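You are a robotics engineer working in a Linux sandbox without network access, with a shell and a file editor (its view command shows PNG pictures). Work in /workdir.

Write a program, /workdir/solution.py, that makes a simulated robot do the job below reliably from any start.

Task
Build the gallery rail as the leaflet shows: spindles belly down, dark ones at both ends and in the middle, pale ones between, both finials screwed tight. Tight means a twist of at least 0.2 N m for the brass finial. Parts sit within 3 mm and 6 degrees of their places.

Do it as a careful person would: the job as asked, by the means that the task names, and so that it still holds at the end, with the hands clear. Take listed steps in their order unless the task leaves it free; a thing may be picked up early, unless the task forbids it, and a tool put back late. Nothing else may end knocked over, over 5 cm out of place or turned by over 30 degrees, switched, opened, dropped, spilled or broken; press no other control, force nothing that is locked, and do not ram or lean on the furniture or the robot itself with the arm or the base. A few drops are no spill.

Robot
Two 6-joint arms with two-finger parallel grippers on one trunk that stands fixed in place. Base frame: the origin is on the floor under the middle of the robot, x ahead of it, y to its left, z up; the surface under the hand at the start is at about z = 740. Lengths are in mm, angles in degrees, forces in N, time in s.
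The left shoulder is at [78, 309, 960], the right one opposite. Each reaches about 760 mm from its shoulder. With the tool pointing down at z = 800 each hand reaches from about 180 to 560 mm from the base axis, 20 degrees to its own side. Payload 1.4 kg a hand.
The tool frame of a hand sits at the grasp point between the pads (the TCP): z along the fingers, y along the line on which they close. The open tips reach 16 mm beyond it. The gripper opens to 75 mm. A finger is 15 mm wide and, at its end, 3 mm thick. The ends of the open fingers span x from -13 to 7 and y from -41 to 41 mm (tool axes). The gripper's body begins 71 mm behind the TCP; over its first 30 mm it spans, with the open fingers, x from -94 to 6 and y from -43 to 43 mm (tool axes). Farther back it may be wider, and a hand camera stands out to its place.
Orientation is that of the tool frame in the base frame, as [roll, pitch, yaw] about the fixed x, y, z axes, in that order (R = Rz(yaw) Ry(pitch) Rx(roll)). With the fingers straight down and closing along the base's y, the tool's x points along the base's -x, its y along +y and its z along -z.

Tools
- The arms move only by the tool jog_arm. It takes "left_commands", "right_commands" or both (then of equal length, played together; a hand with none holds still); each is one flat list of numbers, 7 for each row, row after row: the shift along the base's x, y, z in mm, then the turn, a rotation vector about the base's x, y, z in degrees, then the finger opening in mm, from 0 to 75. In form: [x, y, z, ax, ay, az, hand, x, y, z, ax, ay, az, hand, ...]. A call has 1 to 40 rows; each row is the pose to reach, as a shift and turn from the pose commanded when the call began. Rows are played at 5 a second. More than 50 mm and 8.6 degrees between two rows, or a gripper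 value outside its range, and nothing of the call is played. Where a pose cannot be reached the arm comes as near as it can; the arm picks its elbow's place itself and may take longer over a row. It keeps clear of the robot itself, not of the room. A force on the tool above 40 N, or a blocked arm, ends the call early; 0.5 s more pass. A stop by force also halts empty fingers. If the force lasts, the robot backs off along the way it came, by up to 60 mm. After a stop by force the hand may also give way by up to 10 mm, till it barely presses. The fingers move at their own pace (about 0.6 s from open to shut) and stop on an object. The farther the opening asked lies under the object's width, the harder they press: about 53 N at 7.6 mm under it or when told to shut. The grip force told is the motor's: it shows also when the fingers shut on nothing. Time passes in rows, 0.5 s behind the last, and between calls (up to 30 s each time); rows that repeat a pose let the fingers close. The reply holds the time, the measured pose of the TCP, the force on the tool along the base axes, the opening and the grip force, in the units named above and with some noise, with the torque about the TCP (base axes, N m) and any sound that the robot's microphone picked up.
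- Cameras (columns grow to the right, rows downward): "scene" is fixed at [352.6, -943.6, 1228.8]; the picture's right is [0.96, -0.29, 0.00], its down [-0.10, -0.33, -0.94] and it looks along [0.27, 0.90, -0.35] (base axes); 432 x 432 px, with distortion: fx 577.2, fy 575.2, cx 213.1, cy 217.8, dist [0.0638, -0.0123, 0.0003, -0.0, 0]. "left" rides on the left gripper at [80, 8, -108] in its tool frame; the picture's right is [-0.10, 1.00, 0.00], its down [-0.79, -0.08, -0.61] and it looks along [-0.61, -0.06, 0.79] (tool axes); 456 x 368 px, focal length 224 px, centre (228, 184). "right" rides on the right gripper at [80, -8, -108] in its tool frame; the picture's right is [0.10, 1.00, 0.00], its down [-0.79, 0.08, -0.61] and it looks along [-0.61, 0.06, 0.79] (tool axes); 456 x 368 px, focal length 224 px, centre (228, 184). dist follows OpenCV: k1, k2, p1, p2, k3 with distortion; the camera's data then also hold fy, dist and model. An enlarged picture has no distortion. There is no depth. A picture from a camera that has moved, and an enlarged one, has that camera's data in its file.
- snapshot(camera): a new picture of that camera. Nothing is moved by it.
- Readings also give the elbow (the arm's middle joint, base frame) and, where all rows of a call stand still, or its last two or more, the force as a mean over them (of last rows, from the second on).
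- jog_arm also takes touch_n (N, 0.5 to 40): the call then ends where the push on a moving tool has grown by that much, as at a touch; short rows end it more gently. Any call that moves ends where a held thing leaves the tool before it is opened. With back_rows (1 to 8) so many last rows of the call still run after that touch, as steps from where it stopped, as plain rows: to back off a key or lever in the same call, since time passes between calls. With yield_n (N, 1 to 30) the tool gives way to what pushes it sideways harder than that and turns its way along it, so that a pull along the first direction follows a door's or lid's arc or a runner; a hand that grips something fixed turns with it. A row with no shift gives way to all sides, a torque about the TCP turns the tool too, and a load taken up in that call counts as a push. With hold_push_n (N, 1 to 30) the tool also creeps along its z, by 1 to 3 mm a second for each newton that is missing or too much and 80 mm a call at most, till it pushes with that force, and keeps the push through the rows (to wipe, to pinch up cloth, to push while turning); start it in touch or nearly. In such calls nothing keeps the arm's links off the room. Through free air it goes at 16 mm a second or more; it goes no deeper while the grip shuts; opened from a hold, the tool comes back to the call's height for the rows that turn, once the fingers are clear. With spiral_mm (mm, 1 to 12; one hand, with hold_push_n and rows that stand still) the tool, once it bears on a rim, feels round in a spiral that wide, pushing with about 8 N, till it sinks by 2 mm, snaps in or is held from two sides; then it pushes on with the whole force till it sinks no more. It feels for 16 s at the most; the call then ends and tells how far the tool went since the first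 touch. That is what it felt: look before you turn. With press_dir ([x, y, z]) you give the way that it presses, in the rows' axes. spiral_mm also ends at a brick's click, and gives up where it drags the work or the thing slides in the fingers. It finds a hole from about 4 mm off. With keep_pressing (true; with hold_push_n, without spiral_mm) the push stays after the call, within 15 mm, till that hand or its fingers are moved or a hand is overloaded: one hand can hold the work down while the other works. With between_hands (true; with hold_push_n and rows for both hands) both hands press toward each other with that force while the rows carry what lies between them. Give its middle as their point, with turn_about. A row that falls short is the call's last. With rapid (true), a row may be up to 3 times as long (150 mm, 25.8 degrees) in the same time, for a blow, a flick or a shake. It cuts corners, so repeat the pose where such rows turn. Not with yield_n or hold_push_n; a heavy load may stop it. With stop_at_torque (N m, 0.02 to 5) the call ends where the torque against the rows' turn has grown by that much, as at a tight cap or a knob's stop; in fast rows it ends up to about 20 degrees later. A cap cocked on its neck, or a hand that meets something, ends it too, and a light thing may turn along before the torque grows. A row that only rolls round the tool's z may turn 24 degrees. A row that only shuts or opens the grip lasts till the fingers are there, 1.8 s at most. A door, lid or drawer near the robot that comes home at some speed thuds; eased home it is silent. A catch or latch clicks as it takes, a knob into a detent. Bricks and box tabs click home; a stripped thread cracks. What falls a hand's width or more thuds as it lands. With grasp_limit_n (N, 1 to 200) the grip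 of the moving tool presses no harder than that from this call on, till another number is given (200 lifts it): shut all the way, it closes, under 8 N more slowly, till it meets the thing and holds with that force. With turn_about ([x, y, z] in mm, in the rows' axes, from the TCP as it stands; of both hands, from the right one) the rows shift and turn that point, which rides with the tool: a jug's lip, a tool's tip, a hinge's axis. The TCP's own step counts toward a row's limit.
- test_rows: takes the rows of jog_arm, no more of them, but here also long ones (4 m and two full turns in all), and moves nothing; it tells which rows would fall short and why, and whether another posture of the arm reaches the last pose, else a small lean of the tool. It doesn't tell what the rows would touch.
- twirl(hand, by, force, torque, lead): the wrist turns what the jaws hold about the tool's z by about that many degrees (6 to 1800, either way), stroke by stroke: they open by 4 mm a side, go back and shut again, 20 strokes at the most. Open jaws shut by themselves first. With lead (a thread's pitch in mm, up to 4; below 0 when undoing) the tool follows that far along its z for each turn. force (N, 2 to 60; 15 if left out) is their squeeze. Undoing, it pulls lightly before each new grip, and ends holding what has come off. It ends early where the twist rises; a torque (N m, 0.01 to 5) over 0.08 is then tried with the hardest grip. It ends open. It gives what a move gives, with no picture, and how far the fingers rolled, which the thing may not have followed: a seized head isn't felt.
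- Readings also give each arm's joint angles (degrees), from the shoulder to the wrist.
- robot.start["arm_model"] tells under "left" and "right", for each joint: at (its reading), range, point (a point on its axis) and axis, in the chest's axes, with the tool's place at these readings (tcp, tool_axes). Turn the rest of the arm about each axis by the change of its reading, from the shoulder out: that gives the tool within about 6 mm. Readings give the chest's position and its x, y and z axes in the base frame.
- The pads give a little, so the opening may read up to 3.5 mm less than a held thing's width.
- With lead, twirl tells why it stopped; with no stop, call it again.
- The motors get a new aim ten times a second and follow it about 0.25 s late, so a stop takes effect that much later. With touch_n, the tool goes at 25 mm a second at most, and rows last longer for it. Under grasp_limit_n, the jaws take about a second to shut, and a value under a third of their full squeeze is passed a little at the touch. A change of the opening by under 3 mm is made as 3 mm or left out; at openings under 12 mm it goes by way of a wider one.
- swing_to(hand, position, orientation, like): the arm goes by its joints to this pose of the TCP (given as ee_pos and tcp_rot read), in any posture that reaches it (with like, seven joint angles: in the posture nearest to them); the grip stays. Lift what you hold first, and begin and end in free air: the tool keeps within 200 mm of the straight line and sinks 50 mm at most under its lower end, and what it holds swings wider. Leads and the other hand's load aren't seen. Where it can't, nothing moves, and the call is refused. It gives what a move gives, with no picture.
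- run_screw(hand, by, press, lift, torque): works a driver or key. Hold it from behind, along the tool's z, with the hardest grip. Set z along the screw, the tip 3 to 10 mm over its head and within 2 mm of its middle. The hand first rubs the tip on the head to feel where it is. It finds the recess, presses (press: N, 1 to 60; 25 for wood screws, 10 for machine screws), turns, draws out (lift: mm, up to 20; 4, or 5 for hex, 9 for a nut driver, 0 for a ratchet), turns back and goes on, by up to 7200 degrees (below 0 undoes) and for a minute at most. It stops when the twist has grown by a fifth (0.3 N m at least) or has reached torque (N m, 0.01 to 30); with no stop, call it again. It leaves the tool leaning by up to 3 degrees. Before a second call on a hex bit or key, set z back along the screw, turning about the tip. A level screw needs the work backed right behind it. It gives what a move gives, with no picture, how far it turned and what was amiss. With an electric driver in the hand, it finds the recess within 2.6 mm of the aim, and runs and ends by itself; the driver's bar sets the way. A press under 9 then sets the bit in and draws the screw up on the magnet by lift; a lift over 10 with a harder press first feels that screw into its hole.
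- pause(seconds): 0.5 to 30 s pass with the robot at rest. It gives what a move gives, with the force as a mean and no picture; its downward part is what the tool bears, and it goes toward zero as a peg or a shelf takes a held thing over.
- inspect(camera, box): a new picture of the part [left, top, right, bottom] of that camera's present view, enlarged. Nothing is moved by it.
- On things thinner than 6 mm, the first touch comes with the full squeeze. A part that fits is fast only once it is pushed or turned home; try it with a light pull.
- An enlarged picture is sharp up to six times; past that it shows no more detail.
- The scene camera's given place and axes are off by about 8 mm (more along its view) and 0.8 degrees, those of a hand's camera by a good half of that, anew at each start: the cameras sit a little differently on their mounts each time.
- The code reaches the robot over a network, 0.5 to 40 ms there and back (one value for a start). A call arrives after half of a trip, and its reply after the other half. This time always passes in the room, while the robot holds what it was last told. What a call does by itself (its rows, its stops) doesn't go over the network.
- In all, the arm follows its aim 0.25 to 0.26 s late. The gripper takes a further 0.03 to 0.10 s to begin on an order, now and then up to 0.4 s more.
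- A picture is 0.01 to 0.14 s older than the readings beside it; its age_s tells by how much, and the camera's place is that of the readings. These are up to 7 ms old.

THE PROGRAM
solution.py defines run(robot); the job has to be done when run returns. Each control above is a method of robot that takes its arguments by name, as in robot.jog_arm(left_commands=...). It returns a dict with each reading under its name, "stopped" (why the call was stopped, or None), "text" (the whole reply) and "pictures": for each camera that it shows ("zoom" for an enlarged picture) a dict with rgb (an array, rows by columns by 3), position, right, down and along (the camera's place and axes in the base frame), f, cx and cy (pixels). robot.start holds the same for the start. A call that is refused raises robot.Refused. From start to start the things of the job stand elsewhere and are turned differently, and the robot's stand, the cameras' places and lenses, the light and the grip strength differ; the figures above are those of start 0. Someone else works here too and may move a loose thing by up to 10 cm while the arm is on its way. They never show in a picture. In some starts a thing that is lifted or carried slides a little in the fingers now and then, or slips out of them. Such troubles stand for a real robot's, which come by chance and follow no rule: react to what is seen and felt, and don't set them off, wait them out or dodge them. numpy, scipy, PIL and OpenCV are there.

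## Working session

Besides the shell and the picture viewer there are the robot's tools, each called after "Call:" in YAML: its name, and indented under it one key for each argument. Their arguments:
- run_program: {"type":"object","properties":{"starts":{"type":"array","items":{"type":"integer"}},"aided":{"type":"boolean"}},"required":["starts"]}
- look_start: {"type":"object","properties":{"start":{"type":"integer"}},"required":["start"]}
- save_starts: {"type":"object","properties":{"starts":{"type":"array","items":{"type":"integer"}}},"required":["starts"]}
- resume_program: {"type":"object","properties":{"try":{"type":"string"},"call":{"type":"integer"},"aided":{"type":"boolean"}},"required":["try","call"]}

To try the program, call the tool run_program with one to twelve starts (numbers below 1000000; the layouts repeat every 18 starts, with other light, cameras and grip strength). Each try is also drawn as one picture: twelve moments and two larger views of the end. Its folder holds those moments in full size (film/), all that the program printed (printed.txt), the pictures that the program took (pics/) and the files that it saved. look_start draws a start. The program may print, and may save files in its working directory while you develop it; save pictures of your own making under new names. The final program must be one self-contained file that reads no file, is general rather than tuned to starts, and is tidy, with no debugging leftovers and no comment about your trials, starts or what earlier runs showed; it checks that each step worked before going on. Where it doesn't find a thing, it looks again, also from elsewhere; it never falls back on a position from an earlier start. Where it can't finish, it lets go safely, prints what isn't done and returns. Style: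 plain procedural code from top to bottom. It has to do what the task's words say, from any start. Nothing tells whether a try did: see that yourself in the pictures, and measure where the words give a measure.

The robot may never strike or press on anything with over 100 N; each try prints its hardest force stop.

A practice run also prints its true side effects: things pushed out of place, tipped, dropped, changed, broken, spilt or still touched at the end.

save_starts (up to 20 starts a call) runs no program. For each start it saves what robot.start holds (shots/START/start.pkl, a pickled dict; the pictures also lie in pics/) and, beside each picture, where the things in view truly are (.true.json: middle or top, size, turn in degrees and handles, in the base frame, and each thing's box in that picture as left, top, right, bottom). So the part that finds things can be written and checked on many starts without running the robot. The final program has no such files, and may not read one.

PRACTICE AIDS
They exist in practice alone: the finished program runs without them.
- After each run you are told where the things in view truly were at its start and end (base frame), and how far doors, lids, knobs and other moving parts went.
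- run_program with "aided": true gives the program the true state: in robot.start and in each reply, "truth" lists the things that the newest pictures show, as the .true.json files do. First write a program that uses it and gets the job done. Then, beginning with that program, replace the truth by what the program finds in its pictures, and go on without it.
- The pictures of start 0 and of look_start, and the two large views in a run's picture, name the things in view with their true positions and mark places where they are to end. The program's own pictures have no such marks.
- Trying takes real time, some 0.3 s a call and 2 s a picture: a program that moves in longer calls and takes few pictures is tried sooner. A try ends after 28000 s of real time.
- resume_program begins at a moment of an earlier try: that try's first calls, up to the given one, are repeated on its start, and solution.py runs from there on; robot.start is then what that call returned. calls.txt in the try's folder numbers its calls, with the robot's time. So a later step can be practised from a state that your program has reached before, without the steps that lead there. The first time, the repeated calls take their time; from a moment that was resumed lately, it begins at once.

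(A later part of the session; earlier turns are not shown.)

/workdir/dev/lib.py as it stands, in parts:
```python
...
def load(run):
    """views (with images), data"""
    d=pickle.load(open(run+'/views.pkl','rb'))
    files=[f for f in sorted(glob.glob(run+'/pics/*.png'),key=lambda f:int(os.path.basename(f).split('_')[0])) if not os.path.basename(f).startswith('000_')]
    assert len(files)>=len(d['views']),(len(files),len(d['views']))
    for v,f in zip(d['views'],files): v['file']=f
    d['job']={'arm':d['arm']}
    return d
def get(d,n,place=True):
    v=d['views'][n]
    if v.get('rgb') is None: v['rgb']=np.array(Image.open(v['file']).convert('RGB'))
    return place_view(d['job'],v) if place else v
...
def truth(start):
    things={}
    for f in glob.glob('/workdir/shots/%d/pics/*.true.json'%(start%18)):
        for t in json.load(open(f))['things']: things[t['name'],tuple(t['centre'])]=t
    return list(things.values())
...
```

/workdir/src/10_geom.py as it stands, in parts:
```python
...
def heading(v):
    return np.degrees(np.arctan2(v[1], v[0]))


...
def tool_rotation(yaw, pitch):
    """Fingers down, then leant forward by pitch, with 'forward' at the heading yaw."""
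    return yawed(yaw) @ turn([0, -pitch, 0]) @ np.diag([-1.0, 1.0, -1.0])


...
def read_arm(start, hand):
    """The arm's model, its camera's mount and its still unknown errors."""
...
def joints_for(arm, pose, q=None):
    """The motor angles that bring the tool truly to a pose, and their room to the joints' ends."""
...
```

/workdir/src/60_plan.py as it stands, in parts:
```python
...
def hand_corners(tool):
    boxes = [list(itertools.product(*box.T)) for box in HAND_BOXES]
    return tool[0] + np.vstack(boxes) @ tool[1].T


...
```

```bash
cd /workdir && cut -c1-200 runs/018_start7/out.txt | cut -d']' -f2-
```

```text
 restored /workdir/runs/012_start7/ck_91.pkl
 IK [ 16.68  41.5   59.82  52.97 103.9   26.5 ]
 arrived t 79.10 read-cmd [-2.8 -0.3  1. ] [-0.   0.6  0. ] q [ 16.8  41.5   0.   59.4  54.  103.8  26.7] F [-10.4, 5.0, -2.2] [-0.05, -0.02, -0.04]
   pause t 80.10 read-cmd [-2.7 -0.1  1.4] [-0.   0.5 -0.1] q [ 16.7  41.4   0.   59.4  54.  103.7  26.6] F [-2.7, 0.2, -0.3] [0.03, 0.03, -0.05]
   pause t 81.10 read-cmd [-2.7 -0.2  1.4] [-0.   0.5 -0.1] q [ 16.7  41.4   0.   59.4  54.  103.7  26.6] F [-1.8, 0.9, 0.0] [0.0, 0.05, -0.02]
   pause t 82.20 read-cmd [-2.6 -0.2  1.4] [-0.   0.5 -0.1] q [ 16.7  41.4   0.   59.4  54.  103.7  26.6] F [-2.9, 0.8, -0.9] [0.02, 0.04, -0.02]
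 IK [ 16.58  42.37  58.34  53.56 103.85  26.4 ]
 step 3 t 82.90 read-cmd [-0.1 -1.4  1.2] [-0.1  0.2  0.1] q [ 16.7  42.7   0.   57.4  54.3 103.7  26.6] F [-4.5, 2.6, -1.5] [-0.03, -0.05, 0.0]
   pause t 84.00 read-cmd [-0.1 -1.5  1.4] [-0.1  0.2  0.1] q [ 16.7  42.7   0.   57.4  54.3 103.7  26.6] F [-2.0, 0.7, -0.9] [0.01, 0.0, 0.0]
   pause t 85.00 read-cmd [-0.1 -1.5  1.4] [-0.1  0.2  0.1] q [ 16.7  42.7   0.   57.4  54.3 103.7  26.6] F [-2.5, 0.7, -0.4] [0.0, 0.02, -0.03]
 IK [ 16.48  43.26  56.82  54.17 103.81  26.31]
 step 3 t 85.70 read-cmd [ 0.2 -1.3  0.8] [-0.2  0.1  0.1] q [ 16.6  43.4   0.   56.4  54.5 103.7  26.6] F [-4.9, 1.4, -1.0] [-0.01, -0.07, 0.03]
   pause t 86.80 read-cmd [ 0.3 -1.4  1. ] [-0.3 -0.1  0.2] q [ 16.6  43.4   0.   56.4  54.5 103.7  26.6] F [-2.8, 0.9, -1.4] [-0.03, -0.03, -0.01]
   pause t 87.80 read-cmd [ 0.3 -1.4  1. ] [-0.3 -0.1  0.2] q [ 16.6  43.4   0.   56.4  54.5 103.7  26.6] F [-2.2, 1.4, -0.7] [0.01, -0.01, 0.01]
 IK [ 16.58  42.37  58.34  53.56 103.85  26.4 ]
 step -3 t 88.50 read-cmd [ 0.3 -0.7 -2.6] [-0.   0.5  0.1] q [ 16.6  43.1   0.   57.5  54.2 103.7  26.6] F [8.1, -2.4, 1.1] [0.04, 0.07, -0.01]
   pause t 89.60 read-cmd [ 0.2 -1.  -3. ] [-0.   0.6  0. ] q [ 16.6  43.2   0.   57.5  54.2 103.7  26.6] F [2.1, -0.1, 0.2] [-0.03, 0.0, -0.03]
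   pause t 90.60 read-cmd [ 0.1 -1.  -3. ] [-0.   0.6  0. ] q [ 16.6  43.2   0.   57.5  54.2 103.7  26.6] F [1.9, -0.7, 0.2] [-0.03, -0.02, 0.04]
 IK [ 16.68  41.5   59.82  52.97 103.9   26.5 ]
 step -3 t 91.40 read-cmd [-0.4 -0.2 -3.6] [0.  0.7 0.1] q [ 16.6  42.2   0.   59.2  53.6 103.7  26.6] F [3.8, -1.2, 0.8] [-0.01, 0.06, -0.04]
   pause t 92.40 read-cmd [-0.5 -0.2 -3.8] [0.  0.7 0.1] q [ 16.6  42.3   0.   59.2  53.6 103.7  26.6] F [1.8, -0.1, 0.9] [-0.01, 0.03, 0.03]
   pause t 93.40 read-cmd [-0.5 -0.2 -3.7] [0.  0.7 0.1] q [ 16.6  42.2   0.   59.2  53.6 103.7  26.6] F [1.8, -0.8, -0.3] [-0.01, 0.07, 0.01]
 IK [ 16.79  40.65  61.24  52.42 103.94  26.6 ]
 step -3 t 94.20 read-cmd [ 0.7 -0.4 -3.3] [ 0.   0.7 -0. ] q [ 16.7  41.7   0.   59.9  53.4 103.7  26.6] F [3.5, -0.2, 1.5] [0.01, 0.03, -0.02]
   pause t 95.20 read-cmd [ 0.7 -0.4 -3.4] [ 0.   0.7 -0. ] q [ 16.7  41.7   0.   59.9  53.4 103.7  26.6] F [3.2, -0.7, 0.9] [-0.02, 0.03, -0.06]
   pause t 96.20 read-cmd [ 0.7 -0.4 -3.4] [ 0.   0.7 -0. ] q [ 16.7  41.7   0.   59.9  53.4 103.7  26.6] F [2.8, -0.7, 0.9] [0.0, 0.01, -0.05]
 IK [ 15.41  56.9   32.13  64.99 103.34  25.32]
 arrived t 97.20 read-cmd [-2.9  1.  -1.4] [0.2 0.8 0.4] q [ 15.4  57.3   0.   31.4  66.2 103.5  25.7] F [-10.6, 2.5, -2.5] [-0.04, -0.07, 0.07]
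   pause t 98.20 read-cmd [ 0.7  0.  -0.6] [0.1 0.1 0.4] q [ 15.4  57.9   0.   30.2  66.1 103.5  25.7] F [8.1, -2.7, 3.1] [0.0, 0.07, 0.04]
   pause t 99.30 read-cmd [-1.   0.5 -3.5] [0.2 0.8 0.4] q [ 15.4  57.9   0.   30.8  66.1 103.5  25.7] F [8.6, -2.1, 2.4] [0.04, 0.05, 0.01]
   pause t 100.30 read-cmd [-1.1  0.5 -3.6] [0.2 0.8 0.4] q [ 15.4  57.9   0.   30.8  66.1 103.5  25.7] F [8.0, -3.6, 2.1] [0.04, 0.12, 0.02]
 IK [ 15.32  59.03  28.03  66.93 103.3   25.24]
 step 3 t 101.00 read-cmd [-3.7  0.2 -5.7] [0.4 1.2 0.4] q [ 15.4  59.5   0.   28.1  67.8 103.5  25.7] F [4.1, -1.6, 0.7] [0.03, 0.11, 0.04]
   pause t 102.10 read-cmd [-3.5  0.2 -4.8] [0.3 1.1 0.4] q [ 15.4  59.4   0.   28.1  67.7 103.5  25.7] F [6.9, -2.8, 2.1] [0.06, 0.09, 0.05]
   pause t 103.10 read-cmd [-3.5  0.2 -4.9] [0.3 1.1 0.4] q [ 15.4  59.4   0.   28.1  67.7 103.5  25.7] F [7.1, -2.7, 2.3] [0.02, 0.06, 0.03]
 IK [ 15.24  62.06  22.11  69.81 103.27  25.16]
 step 3 t 103.90 read-cmd [-5.3  0.4 -7.3] [0.5 1.9 0.4] q [ 15.4  63.7   0.   20.   72.2 103.5  25.6] F [3.3, -1.2, 1.1] [0.02, 0.08, 0.04]
   pause t 104.90 read-cmd [ -3.   -0.2 -11.7] [0.5 1.8 0.4] q [ 15.4  64.3   0.   19.9  71.7 103.5  25.6] F [6.4, -3.1, -0.5] [0.05, 0.09, 0.03]
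   pause t 106.00 read-cmd [ -3.7  -0.1 -14.7] [0.6 2.2 0.4] q [ 15.4  64.7   0.   19.7  71.9 103.5  25.6] F [5.6, -2.4, 0.2] [0.03, 0.12, 0.03]
 IK [ 15.32  59.03  28.03  66.93 103.3   25.24]
 step -3 t 106.70 read-cmd [ 3.4 -1.3  8.3] [-0.4 -1.4  0.4] q [ 15.4  58.7   0.   27.1  66.8 103.5  25.6] F [1.0, 1.3, -0.5] [0.0, -0.01, 0.05]
   pause t 107.70 read-cmd [ 0.6 -0.5  4.7] [-0.2 -0.7  0.3] q [ 15.4  58.4   0.   28.3  66.7 103.5  25.6] F [-12.9, 4.8, -2.9] [-0.03, -0.13, 0.01]
   pause t 108.80 read-cmd [ 1.9 -0.9  7.2] [-0.3 -1.2  0.4] q [ 15.4  58.4   0.   27.8  66.7 103.5  25.6] F [-10.4, 3.5, -3.1] [0.01, -0.11, 0.03]
 IK [ 15.41  56.9   32.13  64.98 103.34  25.32]
 step -3 t 109.50 read-cmd [ 2.4 -2.6  9.8] [-0.5 -1.8  0.2] q [ 15.6  55.7   0.   32.7  63.9 103.5  25.7] F [-1.3, 1.2, -1.0] [0.01, -0.11, -0.08]
   pause t 110.50 read-cmd [ 1.3 -0.8  7.3] [-0.3 -1.2  0.3] q [ 15.5  55.7   0.   33.   64.2 103.5  25.6] F [-12.9, 3.8, -3.9] [0.02, -0.08, -0.02]
   pause t 111.60 read-cmd [ 1.3 -0.8  7.3] [-0.3 -1.2  0.3] q [ 15.5  55.7   0.   33.   64.2 103.5  25.6] F [-11.4, 3.2, -4.0] [-0.04, -0.13, -0.02]
 IK [ 15.5   55.13  35.47  63.43 103.38  25.4 ]
 step -3 t 112.30 read-cmd [ 2.7 -0.9  7.3] [-0.4 -1.4  0.3] q [ 15.5  54.3   0.   35.7  62.6 103.5  25.7] F [-3.2, 1.3, -0.1] [0.04, -0.03, 0.04]
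   pause t 113.40 read-cmd [ 1.3 -0.3  4.6] [-0.2 -0.9  0.3] q [ 15.5  54.2   0.   36.4  62.5 103.5  25.6] F [-13.1, 4.0, -5.6] [-0.02, -0.12, -0.01]
   pause t 114.40 read-cmd [ 1.3 -0.3  4.7] [-0.2 -1.   0.3] q [ 15.5  54.2   0.   36.3  62.5 103.5  25.6] F [-13.0, 3.8, -4.7] [-0.03, -0.12, -0.05]
    < jog_arm None left hand out of reach, approached as far as the arm can: row 1 (row 1: the arm can't take that pose from this posture; short by 17.0 mm and 0.0 degrees)
 IK [ 14.68  58.99  30.01  63.73 102.99  24.48]
 arrived t 115.20 read-cmd [0. 0. 0.] [0. 0. 0.] q [ 15.3  66.5   0.   15.3  73.9 103.4  25.5] F [1.1, -0.4, -1.8] [0.02, 0.03, 0.0]
   pause t 116.20 read-cmd [ 0.3  0.  -2.9] [0.  0.2 0. ] q [ 15.3  67.    0.   15.1  73.8 103.4  25.5] F [3.7, -1.4, -1.9] [0.05, 0.13, 0.01]
   pause t 117.30 read-cmd [-0.7  0.2 -4.9] [0.1 0.6 0. ] q [ 15.3  67.    0.   15.5  73.8 103.4  25.5] F [3.0, -1.0, -1.9] [0.05, 0.11, 0.01]
   pause t 118.30 read-cmd [-0.7  0.2 -4.9] [0.1 0.6 0. ] q [ 15.3  66.9   0.   15.5  73.8 103.4  25.5] F [2.7, -1.1, -1.7] [0.05, 0.11, 0.03]
 IK [ 15.24  67.38  13.78  74.05 103.39  25.29]
 step 3 t 119.30 read-cmd [ 5.  -1.4 15.8] [-0.9 -3.2  0. ] q [ 15.2  65.1   0.   15.3  72.  103.4  25.4] F [-3.2, 0.6, 2.1] [-0.04, -0.13, 0.04]
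 Traceback (most recent call last):
  File "solution.py", line 1560, in run
    for k in range(2): show('  snap',R.snapshot(camera='left'))
                       ~~~~^^^^^^^^^^^^^^^^^^^^^^^^^^^^^^^^^^^^
  File "solution.py", line 1548, in show
,'read-cmd',(rp[0]-c[0]).round(1),turn_vector(rp[1]@c[1].T).round(1),'q',np.array(job['reading'][h+'_joint angles']),'F',job['reading'][h+'_force'],job['reading'][h+'_f
                     ~^^^^^^^^^^
KeyError: 'time_s'
```

```bash
cd /workdir
cat dev/lib.py; cat > dev/lay.py <<'EOF'
import json,glob,numpy as np,cv2
ims=[]
for n in range(18):
    th={}
    for f in glob.glob('shots/%d/**/*.true.json'%n,recursive=True):
        d=json.load(open(f))
        for t in (d if isinstance(d,list) else d.get('things',d.get('truth'))):
            th[(t['name'],tuple(np.round(t.get('middle',t.get('top')),0)))]=t
    im=np.full((330,520,3),255,np.uint8); s=0.42
    P=lambda p:(int(260-p[1]*s),int(330-(p[0]-130)*s))
    for (name,m),t in th.items():
        a=np.radians(t.get('turn',t.get('turn_deg',0))); 
        if 'rail' in name or 'block' in name or 'leaflet' in name:
            L,W={'bottom rail':(470,50),'top rail':(470,32),'spindle block':(56,180),'leaflet':(300,120)}[name]
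            u=np.array([np.cos(a),np.sin(a)]); v=np.array([-u[1],u[0]])
            pts=[P(np.array(m[:2])+i*L/2*u+j*W/2*v) for i,j in((1,1),(1,-1),(-1,-1),(-1,1))]
            cv2.polylines(im,[np.array(pts)],True,(0,0,0) if 'rail' in name else (160,160,160),1)
        elif 'post' in name: cv2.circle(im,P(m),5,(0,0,220),-1)
        elif 'finial' in name: cv2.circle(im,P(m),5,(0,170,220) if m[2]>755 else (200,80,0),-1)
    for y in (300,-300):
        cv2.circle(im,P((60,y)),int(450*s),(0,200,0),1); cv2.circle(im,P((60,y)),int(640*s),(200,230,200),1)
    cv2.putText(im,str(n),(4,16),0,.6,(0,0,0),1); cv2.rectangle(im,(0,0),(519,329),(0,0,0),1)
    ims.append(im)
cv2.imwrite('out/lay.png',np.vstack([np.hstack(ims[i:i+3]) for i in range(0,18,3)]))
EOF
ls shots/0 shots/0/*; python3 -c "
import json,glob
f=glob.glob('/workdir/shots/0/**/*.true.json',recursive=True)[0]; print(str(json.load(open(f)))[:600])"
```

```text
import glob,pickle,sys,time
for _f in sorted(glob.glob('/workdir/src/*.py')): exec(compile(open(_f).read(),_f,'exec'))
from PIL import Image
np.set_printoptions(precision=2,suppress=True,linewidth=170)
def draw(view,items,scale=2,others=()):
    im=cv2.resize(np.ascontiguousarray(view['rgb']),None,fx=scale,fy=scale,interpolation=cv2.INTER_CUBIC)
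    for k,(kind,pose) in enumerate(items):
        pts,_=visible_outline(view,kind,pose,others)
        for u in project(view,pts)[0]: cv2.circle(im,tuple(int(x) for x in np.round(((u+.5)*scale-.5)*16)),12,[(0,255,0),(255,0,255),(0,255,255),(255,255,0)][k%4],-1,cv2.LINE_AA,4)
    return im
def sheet(ims,out,cols=3):
    h=max(i.shape[0] for i in ims);w=max(i.shape[1] for i in ims);M=np.zeros((h*((len(ims)+cols-1)//cols),w*cols,3),np.uint8)
    for k,i in enumerate(ims): M[k//cols*h:k//cols*h+i.shape[0],k%cols*w:k%cols*w+i.shape[1]]=i
    Image.fromarray(M).save(out)
import json,os
def load(run):
    """views (with images), data"""
    d=pickle.load(open(run+'/views.pkl','rb'))
    files=[f for f in sorted(glob.glob(run+'/pics/*.png'),key=lambda f:int(os.path.basename(f).split('_')[0])) if not os.path.basename(f).startswith('000_')]
    assert len(files)>=len(d['views']),(len(files),len(d['views']))
    for v,f in zip(d['views'],files): v['file']=f
    d['job']={'arm':d['arm']}
    return d
def get(d,n,place=True):
    v=d['views'][n]
    if v.get('rgb') is None: v['rgb']=np.array(Image.open(v['file']).convert('RGB'))
    return place_view(d['job'],v) if place else v
def label(im,t):
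    im=np.ascontiguousarray(im); cv2.putText(im,str(t),(3,14),0,.5,(255,255,0),1,cv2.LINE_AA); return im
def truth(start):
    things={}
    for f in glob.glob('/workdir/shots/%d/pics/*.true.json'%(start%18)):
        for t in json.load(open(f))['things']: things[t['name'],tuple(t['centre'])]=t
    return list(things.values())
def true_pose(t):
    c=np.array(t['centre'],float); n=t['name']
    if 'rail' in n: return n.split()[0],board_pose([c[0],c[1],t['yaw']%180])
    if 'block' in n: return 'block',board_pose([c[0],c[1],wrap(t['yaw']+90,180)])
    kind=n.split()[-1]
    if kind not in PROFILE: return None,None
    h=PROFILE[kind][-1][0]
    R=np.eye(3) if t['tilt']<45 else yawed(t['yaw'])@turn([0,90,0])
    return kind,(c-R[:,2]*h/2,R)
def start_of(run): return int(run.rstrip('/').split('start')[-1])
def load_cal(run):
    d=load(run); c=pickle.load(open(run+'/cal.pkl','rb')); d['arm']=d['job']['arm']=c['arm']; d['places']=c['places']
    a=np.mean([c['places'][k][2]-c['P'][k][2] for k in c['P']]); R=yawed(a)
    sh=np.mean([np.r_[c['places'][k][:2],0]-R@np.r_[c['P'][k][:2],0] for k in c['P']],0)
    d['things']=[(t['name'],k,compose((sh,R),p)) for t in truth(start_of(run)) for k,p in [true_pose(t)] if k]
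    return d
shots/0/start.pkl

shots/0:
pics
start.pkl

shots/0/pics:
000_left.json
000_left.png
000_left.true.json
000_right.json
000_right.png
000_right.true.json
000_scene.json
000_scene.png
000_scene.true.json
{'time_s': 0.0, 'things': [{'name': 'bottom rail', 'centre': [662.0, -15.0, 798.0], 'size': [470.0, 50.0, 115.0], 'yaw': -96.0, 'tilt': 0, 'foot_top_z': [740.0, 855.0], 'box': [201, 196, 281, 360]}, {'name': 'top rail', 'centre': [555.0, 2.0, 747.0], 'size': [470.0, 32.0, 14.0], 'yaw': -94.0, 'tilt': 0, 'foot_top_z': [740.0, 754.0], 'box': [153, 239, 209, 365]}, {'name': 'end post', 'centre': [400.0, 56.0, 775.0], 'size': [24.0, 24.0, 70.0], 'yaw': 37.0, 'tilt': 0, 'foot_top_z': [740.0, 810.0], 'box': [78, 254, 95, 293]}, {'name': 'end post', 'centre': [445.0, -205.0, 775.0], 'size': [24.0, 24
```

```bash
cd /workdir && cat > dev/lay.py <<'EOF'
exec(open('dev/lib.py').read())
ims=[]
for n in range(18):
    im=np.full((250,420,3),255,np.uint8); s=0.34
    P=lambda p:(int(210-p[1]*s),int(250-(p[0]-150)*s))
    for t in truth(n):
        name=t['name']; m=t['centre']; a=np.radians(t['yaw'])
        if 'rail' in name or 'block' in name or 'leaflet' in name:
            L,W=t['size'][:2]
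            u=np.array([np.cos(a),np.sin(a)]); v=np.array([-u[1],u[0]])
            pts=[P(np.array(m[:2])+i*L/2*u+j*W/2*v) for i,j in((1,1),(1,-1),(-1,-1),(-1,1))]
            cv2.polylines(im,[np.array(pts)],True,(0,0,0) if 'rail' in name else (160,160,160),1,cv2.LINE_AA)
        elif 'post' in name: cv2.circle(im,P(m),5,(0,0,220),-1)
        elif 'finial' in name: cv2.circle(im,P(m),5,(0,170,220) if t['tilt']<45 else (200,80,0),-1)
    for y in (300,-300):
        cv2.circle(im,P((60,y)),int(450*s),(0,200,0),1); cv2.circle(im,P((60,y)),int(640*s),(200,230,200),1)
    cv2.putText(im,str(n),(4,16),0,.6,(0,0,0),1); cv2.rectangle(im,(0,0),(419,249),(0,0,0),1)
    ims.append(im)
cv2.imwrite('out/lay.png',np.vstack([np.hstack(ims[i:i+3]) for i in range(0,18,3)]))
EOF
python3 dev/lay.py
```

```text
(no output)
```

View /workdir/out/lay.png

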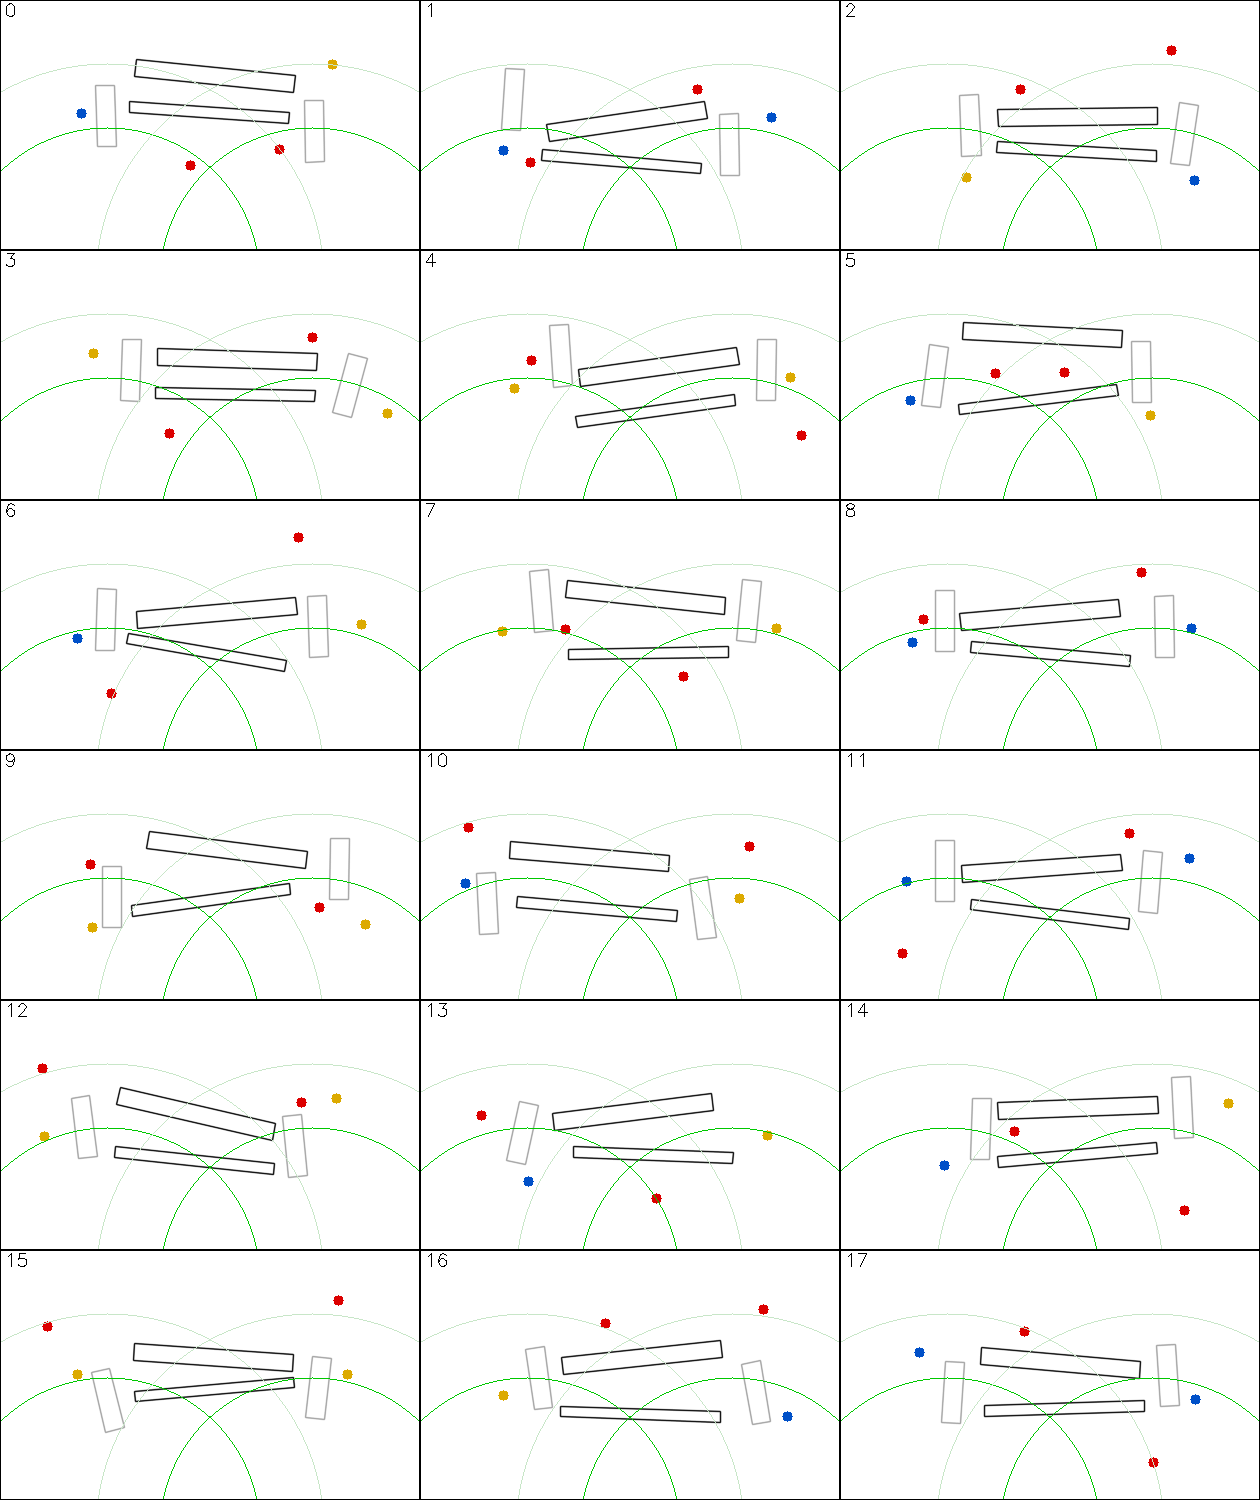

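```bash
cd /workdir && cat > dev/p4.py <<'EOF'
exec(open('dev/lib.py').read())
st=pickle.load(open('shots/0/start.pkl','rb')); arm=read_arm(st,'left'); print(arm['range'].T)
for z,y in ((795,215),(795,120),(866,215),(866,100),(824,24)):
  print('z',z,'y',y,' rows pitch; cols x; elbow(room)')
  xs=(300,340,380,430,480,530,580,630,680,730,780); print('    ',*['%8d'%x for x in xs])
  for p in ((0,15,30,43,50,57,63,70) if z<860 else (0,15)):
    row=[]
    for x in xs:
        yaw=heading([x-60,y-300]); q,room=joints_for(arm,(np.array([x,y,z],float),tool_rotation(yaw,p)))
        row.append('%3d(%3d)'%(q[2],room) if room>-10 else '       -')
    print('%4d'%p,*row)
for p in (43,50,57,63,70): print(p,hand_corners((np.zeros(3),tool_rotation(0,p)))[:,2].min())
EOF
python3 dev/p4.py; sed -n 1,60p src/40_calib.py
```

```text
[[-148.  -88.    2.  -88.    2. -118.]
 [ 173.  118.  175.   88.  178.  118.]]
z 795 y 215  rows pitch; cols x; elbow(room)
          300      340      380      430      480      530      580      630      680      730      780
   0 125( 49) 115( 51) 104( 46)  88( 39)  68( 30)  34( 10)        -        -        -        -        -
  15 140( 34) 131( 43) 122( 52) 108( 62)  93( 56)  74( 48)  47( 23)        -        -        -        -
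  30 156( 18) 147( 27) 138( 36) 126( 48) 113( 61)  98( 74)  80( 56)  57( 33)        -        -        -
  43 168(  6) 160( 14) 151( 23) 140( 34) 127( 47) 114( 60)  99( 75)  82( 58)  59( 35)        -        -
  50 175(  0) 167(  7) 158( 16) 146( 28) 134( 40) 121( 53) 107( 67)  91( 67)  71( 47)  42( 18)        -
  57 181( -6) 172(  2) 163( 11) 152( 22) 140( 34) 127( 47) 114( 55)  99( 63)  81( 57)  57( 33)        -
  63        - 176( -1) 167(  7) 156( 18) 144( 28) 132( 35) 118( 43) 104( 51)  87( 60)  66( 42)  29(  5)
  70        -        -        - 158(  1) 147( 11) 135( 20) 122( 29) 108( 37)  92( 46)  73( 49)  45( 21)
z 795 y 120  rows pitch; cols x; elbow(room)
          300      340      380      430      480      530      580      630      680      730      780
   0 113( 50) 103( 46)  92( 41)  75( 33)  52( 22)        -        -        -        -        -        -
  15 130( 44) 121( 53) 112( 62)  98( 58)  82( 51)  62( 38)        -        -        -        -        -
  30 145( 29) 138( 36) 129( 45) 117( 57) 104( 70)  89( 65)  70( 46)  42( 18)        -        -        -
  43 158( 16) 151( 23) 143( 31) 132( 42) 120( 54) 106( 68)  91( 67)  73( 49)  45( 21)        -        -
  50 165(  9) 157( 17) 149( 25) 138( 36) 127( 47) 114( 60) 100( 72)  83( 59)  62( 38)        -        -
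  57 170(  4) 163( 11) 155( 19) 144( 30) 133( 41) 120( 51) 107( 58)  91( 66)  72( 48)  45( 21)        -
  63 174(  0) 166(  8) 159( 15) 148( 25) 137( 32) 125( 39) 112( 47)  97( 55)  79( 55)  56( 32)        -
  70        -        - 161( -1) 151(  8) 140( 17) 129( 25) 116( 33) 102( 41)  85( 50)  64( 40)  25(  1)
z 866 y 215  rows pitch; cols x; elbow(room)
          300      340      380      430      480      530      580      630      680      730      780
   0 118( 38) 108( 35)  97( 32)  80( 26)  59( 17)        -        -        -        -        -        -
  15 132( 42) 124( 50) 114( 52) 101( 48)  85( 43)  66( 35)  31(  7)        -        -        -        -
z 866 y 100  rows pitch; cols x; elbow(room)
          300      340      380      430      480      530      580      630      680      730      780
   0 102( 34)  93( 31)  81( 26)  63( 19)  30(  3)        -        -        -        -        -        -
  15 119( 52) 111( 51) 102( 48)  88( 44)  71( 37)  46( 22)        -        -        -        -        -
z 824 y 24  rows pitch; cols x; elbow(room)
          300      340      380      430      480      530      580      630      680      730      780
   0  90( 36)  80( 32)  68( 26)  45( 15)        -        -        -        -        -        -        -
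  15 110( 58) 102( 55)  92( 51)  78( 46)  59( 35)        -        -        -        -        -        -
  30 127( 47) 120( 54) 112( 62) 101( 72)  87( 63)  70( 46)  45( 21)        -        -        -        -
  43 141( 33) 135( 39) 127( 47) 117( 57) 105( 69)  92( 68)  75( 51)  52( 28)        -        -        -
  50 148( 26) 142( 32) 135( 39) 125( 49) 113( 61) 100( 74)  85( 61)  67( 43)  36( 12)        -        -
  57 154( 20) 148( 26) 141( 33) 131( 43) 120( 54) 108( 63)  94( 69)  77( 53)  55( 31)        -        -
  63 159( 15) 152( 22) 145( 29) 136( 38) 125( 45) 113( 51) 100( 57)  84( 60)  65( 41)  30(  6)        -
  70 163(  8) 156( 13) 149( 18) 140( 24) 129( 30) 118( 37) 105( 44)  90( 52)  72( 48)  47( 23)        -
43 -0.9152954572861711
50 -17.467984220736188
57 -33.76026557315991
63 -47.333526442798465
70 -62.503408892629295
# ---------------------------------------------------------------- colours and holes

def tints(view):
    """Each pixel's log ratios red/green and red/blue, beyond those of the table's top."""
    if "tints" not in view:
        log = np.log(cv2.GaussianBlur(view["rgb"].astype(np.float32), (0, 0), 1.0) + 6)
        ratios = log[..., :1] - log[..., 1:]
        rows, columns = np.mgrid[4:log.shape[0]:8, 4:log.shape[1]:8].reshape(2, -1)
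        ground = on_plane(view, np.c_[columns, rows], TABLE)
        table = (free_mask(view)[rows, columns] > 0) & (np.abs(ground[:, :2] - [460, 0]) < [230, 560]).all(1)
        found = ratios[rows, columns][table | (table.sum() < 60)]
        view["tints"] = ratios - np.median(found[found[:, 1] <= np.percentile(found[:, 1], 75)], axis=0)
    return view["tints"]


def ramp(values, low, high):
    return np.clip((values - low) / (high - low), 0, 1).astype(np.float32)


def colour_map(view, colour):
    """How much (0 to 1) each pixel looks like any wood, the red wood, the blocks' wood or brass."""
    if ("colour", colour) not in view:
        red, warm = np.moveaxis(tints(view), -1, 0)
        ruddy = red - 0.33 * warm
        view["colour", colour] = free_mask(view) * {
            "wood": lambda: ramp(warm, 0.22, 0.4),
            "red": lambda: ramp(warm, 0.3, 0.5) * ramp(ruddy, 0.085, 0.12),
            "tan": lambda: ramp(warm, 0.25, 0.42) * ramp(ruddy, 0.125, 0.095) * ramp(ruddy, -0.04, 0),
            "brass": lambda: ramp(warm, 0.3, 0.55) * ramp(ruddy, 0.005, -0.025)}[colour]()
    return view["colour", colour]


def find_holes(view):
    """Pixel places of small dark spots with wood all round them."""
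    red = cv2.GaussianBlur(view["rgb"][..., 0].astype(np.float32), (0, 0), 0.8)
    ground = cv2.morphologyEx(red, cv2.MORPH_CLOSE, cv2.getStructuringElement(cv2.MORPH_ELLIPSE, (33, 33)))
    labels, _ = ndimage.label(red < 0.65 * ground)
    wood, spots = colour_map(view, "wood"), []
    for label, box in enumerate(ndimage.find_objects(labels), 1):
        if any(part.start < 4 or part.stop > size - 4 for part, size in zip(box, red.shape)):
            continue
        box = tuple(slice(part.start - 4, part.stop + 4) for part in box)
        spot = labels[box] == label
        if not 5 <= spot.sum() < 900:
            continue
        wide = ndimage.binary_dilation(spot, iterations=2)
        ring = ndimage.binary_dilation(wide, iterations=2) & ~wide
        light = np.median(red[box][ring])
        if wood[box][ring].mean() > 0.9 and red[box][spot].min() < 0.58 * light:
            weight = ramp(red[box], 0.85 * light, 0.5 * light) * wide
            spots.append((np.mgrid[box] * weight).sum((1, 2))[::-1] / weight.sum())
    return np.array(spots).reshape(-1, 2)


def board_pose(place):
    """The pose of a board that lies on the table at (x, y, heading)."""
    return np.array([place[0], place[1], TABLE]), yawed(place[2])


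def on_board(kind, pose, along, across=0.0):
```

```bash
cd /workdir && sed -n 60,290p src/40_calib.py
```

```text
def on_board(kind, pose, along, across=0.0):
    """Points on a board's top."""
    along, across = np.broadcast_arrays(np.asarray(along, float), across)
    return pose[0] + np.stack([along, across, np.full(along.shape, BOARD[kind][2])], -1) @ pose[1].T


def colour_at(views, colour, points):
    """The mean of a colour at points over the views that show them, and whether any does."""
    pixels = [project(view, points)[0] for view in views]
    seen = sum(sample(free_mask(view), p) for view, p in zip(views, pixels))
    return sum(sample(colour_map(view, colour), p) for view, p in zip(views, pixels)) / np.maximum(seen, 0.5), seen > 0.5


def hole_rows(points):
    """Rows of evenly spaced points: for each the points' numbers and their steps along the row."""
    rows = []
    for i, j in itertools.combinations(range(len(points)), 2):
        if not 0.8 < np.linalg.norm(points[j] - points[i]) / PITCH < 1.25 or any({i, j} <= set(r[0]) for r in rows):
            continue
        row = {0: i, 1: j}
        for way in (1, -1):
            for _ in range(9):
                last, before = sorted(row)[::-way][:2]
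                pace = (points[row[last]] - points[row[before]]) / abs(last - before)
                misses = [np.linalg.norm(points - points[row[last]] - n * pace, axis=1) / (2 + 2 * n) for n in (1, 2, 3)]
                n = next((n for n, miss in enumerate(misses) if miss.min() < 1), None)
                if n is None:
                    break
                row[last + way * (n + 1)] = int(misses[n].argmin())
        if len(row) >= 4:
            rows.append((list(row.values()), np.array(list(row))))
    return rows


def hole_rays(views):
    """The rays to the holes that the views from one place show."""
    for view in views:
        if "holes" not in view:
            view["holes"] = find_holes(view)
    return np.vstack([(view["holes"] - view["centre"]) / view["f"] for view in views])


def ray_points(view, rays, height):
    return on_plane(view, rays * view["f"] + view["centre"], height)


def rail_misfit(views, kind, pose, scale):
    """How many points on a rail lack its colour, or beside it have it, and how many points were seen."""
    half, centre = BOARD[kind][1] / 2, on_board(kind, pose, 0)
    along, across = (a.ravel() for a in np.meshgrid(np.arange(-273, 274, 14.0), [-half - 6, -half + 4, half - 4, half + 6]))
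    inside = (np.abs(along) < RAIL_LENGTH / 2) & (np.abs(across) < half)
    points, eye = on_board(kind, pose, along, across), centre + (views[0]["camera"][0] - centre) / scale
    flank = hidden_by(kind, pose, eye + (points - eye) * (eye[2] - TABLE) / (eye[2] - centre[2]), eye) & ~inside
    wood, seen = colour_at(views, "red", centre + (points - centre) * scale)
    return (np.abs(wood - inside) * (seen & ~flank)).sum(), seen.sum()


def name_holes(views):
    """Tells by the rails' ends and widths which holes the views from one place show: {rail: (rays, places along it)}."""
    rays, named = hole_rays(views), {}
    points = ray_points(views[0], rays, TABLE + 16)
    for members, steps in hole_rows(points):
        pace, origin = np.polyfit(steps, points[members], 1)
        if pace[1] < 0:
            pace, steps = -pace, -steps
        guesses = []
        for kind, middle in itertools.product(RAILS, np.arange(steps.max() - 5.5, steps.min() + 5.6)):
            pose = board_pose(np.r_[(origin + middle * pace)[:2], heading(pace)])
            misfit, seen = rail_misfit(views, kind, pose, np.linalg.norm(pace) / PITCH)
            guesses.append((misfit + 4 * (np.abs(steps - middle) > 5).sum(), seen, kind, (steps - middle) * PITCH))
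        guesses.sort(key=lambda guess: guess[0])
        if len(guesses) > 1 and guesses[0][0] < min(0.15 * guesses[0][1], guesses[1][0] - 3):
            _, _, kind, along = guesses[0]
            real = np.abs(along) < HOLES[kind][-1][0] + 1
            if real.sum() > len(named.get(kind, [[]])[0]):
                named[kind] = rays[members][real], along[real]
    return named


def match_holes(views, poses, gate):
    """Like name_holes, but by nearness to where the rails' holes are expected."""
    rays, named = hole_rays(views), {}
    for kind, pose in poses.items():
        along = np.array([place for place, _ in HOLES[kind]])
        holes = on_board(kind, pose, along)
        apart = np.linalg.norm(ray_points(views[0], rays, holes[0, 2])[:, None] - holes, axis=2)
        near = apart.min(1) < gate
        if near.sum() >= 2:
            named[kind] = rays[near], along[apart.argmin(1)[near]]
    return named


# ---------------------------------------------------------------- calibration

def error_motions(arm, view, points):
    """How points seem to move, for the camera, with each of the arm's errors."""
    base = base_error(arm)
    _, pivots, axes = forward(arm, view["q"] + joint_errors(arm, view["q"]))
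    pivots, axes = base[0] + pivots @ base[1].T, axes @ base[1].T
    eye, camera_axes = view["camera"][0], view["camera"][1].T

    def swing(axis, pivot):
        return np.radians(np.cross(axis, points - pivot))

    joints = [swing(axis, pivot) for axis, pivot in zip(axes, pivots)]
    return -np.array(joints + [joints[i + 1] * torque for i, torque in enumerate(gravity_torques(arm, view["q"]))]
                     + [way + 0 * points for way in np.eye(3)] + [swing(axis, pivots[0]) for axis in np.eye(3)[:2]]
                     + [way + 0 * points for way in camera_axes] + [swing(axis, eye) for axis in camera_axes])


def ray_rates(view, points, moves):
    """The rays to points, and their change with each of the moves."""
    local, moves = (points - view["camera"][0]) @ view["camera"][1], moves @ view["camera"][1]
    rays = local[:, :2] / local[:, 2:]
    return rays.ravel(), ((moves[..., :2] - moves[..., 2:] * rays) / local[:, 2:]).reshape(len(moves), -1).T


def solve_errors(job, sightings, places):
    """Adjusts both arms' errors and the rails' places to the holes and fingertips seen. Gives each rail sighting's miss."""
    count = len(ERROR_MEAN)
    first = {"left": 0, "right": count, **{kind: 2 * count + 3 * i for i, kind in enumerate(places)}}
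    spread = np.r_[ERROR_SPREAD, ERROR_SPREAD, [100, 100, 30] * len(places)]
    play_of_joints = np.array([0.03, 0.03, 0.03, 0.04, 0.06, 0.08])
    for softness in (0.1, 0.1, 0.3, 0.5, 0.5, 0.5):
        normal, misses = np.diag(spread ** -2.0), []
        right = np.concatenate([ERROR_MEAN - job["arm"][hand]["errors"] for hand in HANDS] + [ZERO] * len(places)) / spread ** 2
        for number, (view, named) in enumerate(sightings):
            arm, own = job["arm"][view["hand"]], slice(first[view["hand"]], first[view["hand"]] + count)
            place_view(job, view)
            offsets, rates = [], []
            for kind, (rays, where) in named.items():
                points = (on_board(kind, board_pose(places[kind]), where) if kind in RAILS
                          else view["tool"][0] + where @ view["tool"][1].T)
                moves = np.zeros((len(spread), *points.shape))
                moves[own] = error_motions(arm, view, points)
                if kind in RAILS:
                    moves[first[kind]:first[kind] + 2] = np.eye(3)[:2, None]
                    moves[first[kind] + 2] = np.radians(np.cross(UP, points - board_pose(places[kind])[0]))
                else:
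                    moves[own][:15] = 0
                predicted, rate = ray_rates(view, points, moves)
                offsets.append(rays.ravel() - predicted)
                rates.append(rate)
                if kind in RAILS:
                    misses.append((np.median(np.linalg.norm(offsets[-1].reshape(-1, 2), axis=1)), number, kind))
            if named:
                offset, rate = np.concatenate(offsets), np.vstack(rates)
                loose = rate[:, own][:, :6] * play_of_joints
                weight = np.linalg.inv(np.diag(0.0008 ** 2 + (offset * softness) ** 2) + loose @ loose.T)
                normal += rate.T @ weight @ rate
                right += rate.T @ weight @ offset
        step = np.linalg.solve(normal, right)
        for hand in HANDS:
            job["arm"][hand]["errors"] += step[first[hand]:first[hand] + count]
        for kind in places:
            places[kind] = places[kind] + step[first[kind]:first[kind] + 3]
    return misses


def rail_place(view, kind, rays, along):
    pace, middle = np.polyfit(along, ray_points(view, rays, TABLE + BOARD[kind][2]), 1)
    return np.r_[middle[:2], heading(pace)]


def fit_arms(job, stations, tips):
    """Calibrates both arms on the views from all stations. Gives the rails' poses, or None if it didn't work out."""
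    for _ in range(2):
        sightings = [(views[0], name_holes([place_view(job, view) for view in views])) for views in stations]
        while True:
            found = {kind: [rail_place(view, kind, *named[kind]) for view, named in sightings if kind in named] for kind in RAILS}
            places = {kind: np.median(found[kind], axis=0) for kind in RAILS if found[kind]}
            miss, number, kind = max(solve_errors(job, sightings + tips, places), default=(0, 0, None))
            if miss < 0.012:
                break
            del sightings[number][1][kind]
    for gate in (8, 3):
        poses = {kind: board_pose(place) for kind, place in places.items()}
        sightings = [(views[0], match_holes([place_view(job, view) for view in views], poses, gate)) for views in stations]
        solve_errors(job, sightings + tips, places)
    seen = [sum(view["hand"] == hand and bool(named) for view, named in sightings) for hand in HANDS]
    return {kind: board_pose(place) for kind, place in places.items()} if len(places) == 2 and min(seen) >= 6 else None


def see_fingertips(job, hand):
    """Where the camera sees the tips of the open fingers."""
    tips = []
    for side in (-1, 1):
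        tool, tip = here(job, hand), np.array([[5, side * 39.2, 15.5]])
        view = look_at(job, hand, tool[0] + (tip - [0, 0, 6]) @ tool[1].T, 22)
        fitted, share, _ = fit_outline([view], side, view["tool"], [slide(way, 6, 11) for way in view["camera"][1].T[:2]])
        if share > 0.65:
            ray = (project(view, fitted[0] + tip @ fitted[1].T)[0] - view["centre"]) / view["f"]
            tips.append((view, {"finger": (ray, tip)}))
    return tips


# Tool poses (x, y, z, yaw, pitch) of the left hand for looking round; the right hand's are mirrored.
ROUND = [(330, 80, 1000, 0, 20), (300, 130, 1000, 0, 0), (300, 420, 1000, 0, 0), (400, 430, 1000, 0, 22),
         (440, 230, 1000, 0, 22), (430, 400, 970, -65, 22), (420, 170, 970, 55, 22)]
CLOSER = [(480, 130, 930, -80, 12), (420, 60, 910, -20, 0), (430, 120, 920, -25, 45), (510, 200, 920, -50, 32),
          (400, 120, 910, 25, 18)]


def lookout(hand, spot):
    x, y, z, yaw, pitch = spot
    return np.array([x, SIDE[hand] * y, z], float), tool_rotation(SIDE[hand] * yaw, pitch)


def calibrate(job):
    """Finds each arm's errors from pictures of the rails' holes and of its fingertips. Gives the rails' poses and the views."""
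    for lean in (0, 8, -8):
        stations, tips = [], []
        for hand in HANDS:
            tips += see_fingertips(job, hand)
            for spot in ROUND + CLOSER:
                job["opening"][hand] = 75 if spot in CLOSER[1:3] else 0
                travel(job, {hand: lookout(hand, np.add(spot, [0, 0, 0, lean, 0]))})
                if job["opening"][hand]:
                    set_fingers(job, {hand: 75})
                    tips += see_fingertips(job, hand)
                stations.append(look_wide(job, hand))
            job["opening"][hand] = 75
            park(job, [hand])
        rails = fit_arms(job, stations, tips)
        if rails:
            return rails, [place_view(job, view) for views in stations for view in views]
        for hand in HANDS:
            job["arm"][hand]["errors"] = ERROR_MEAN.copy()
    raise Trouble("the two rails weren't found")
```

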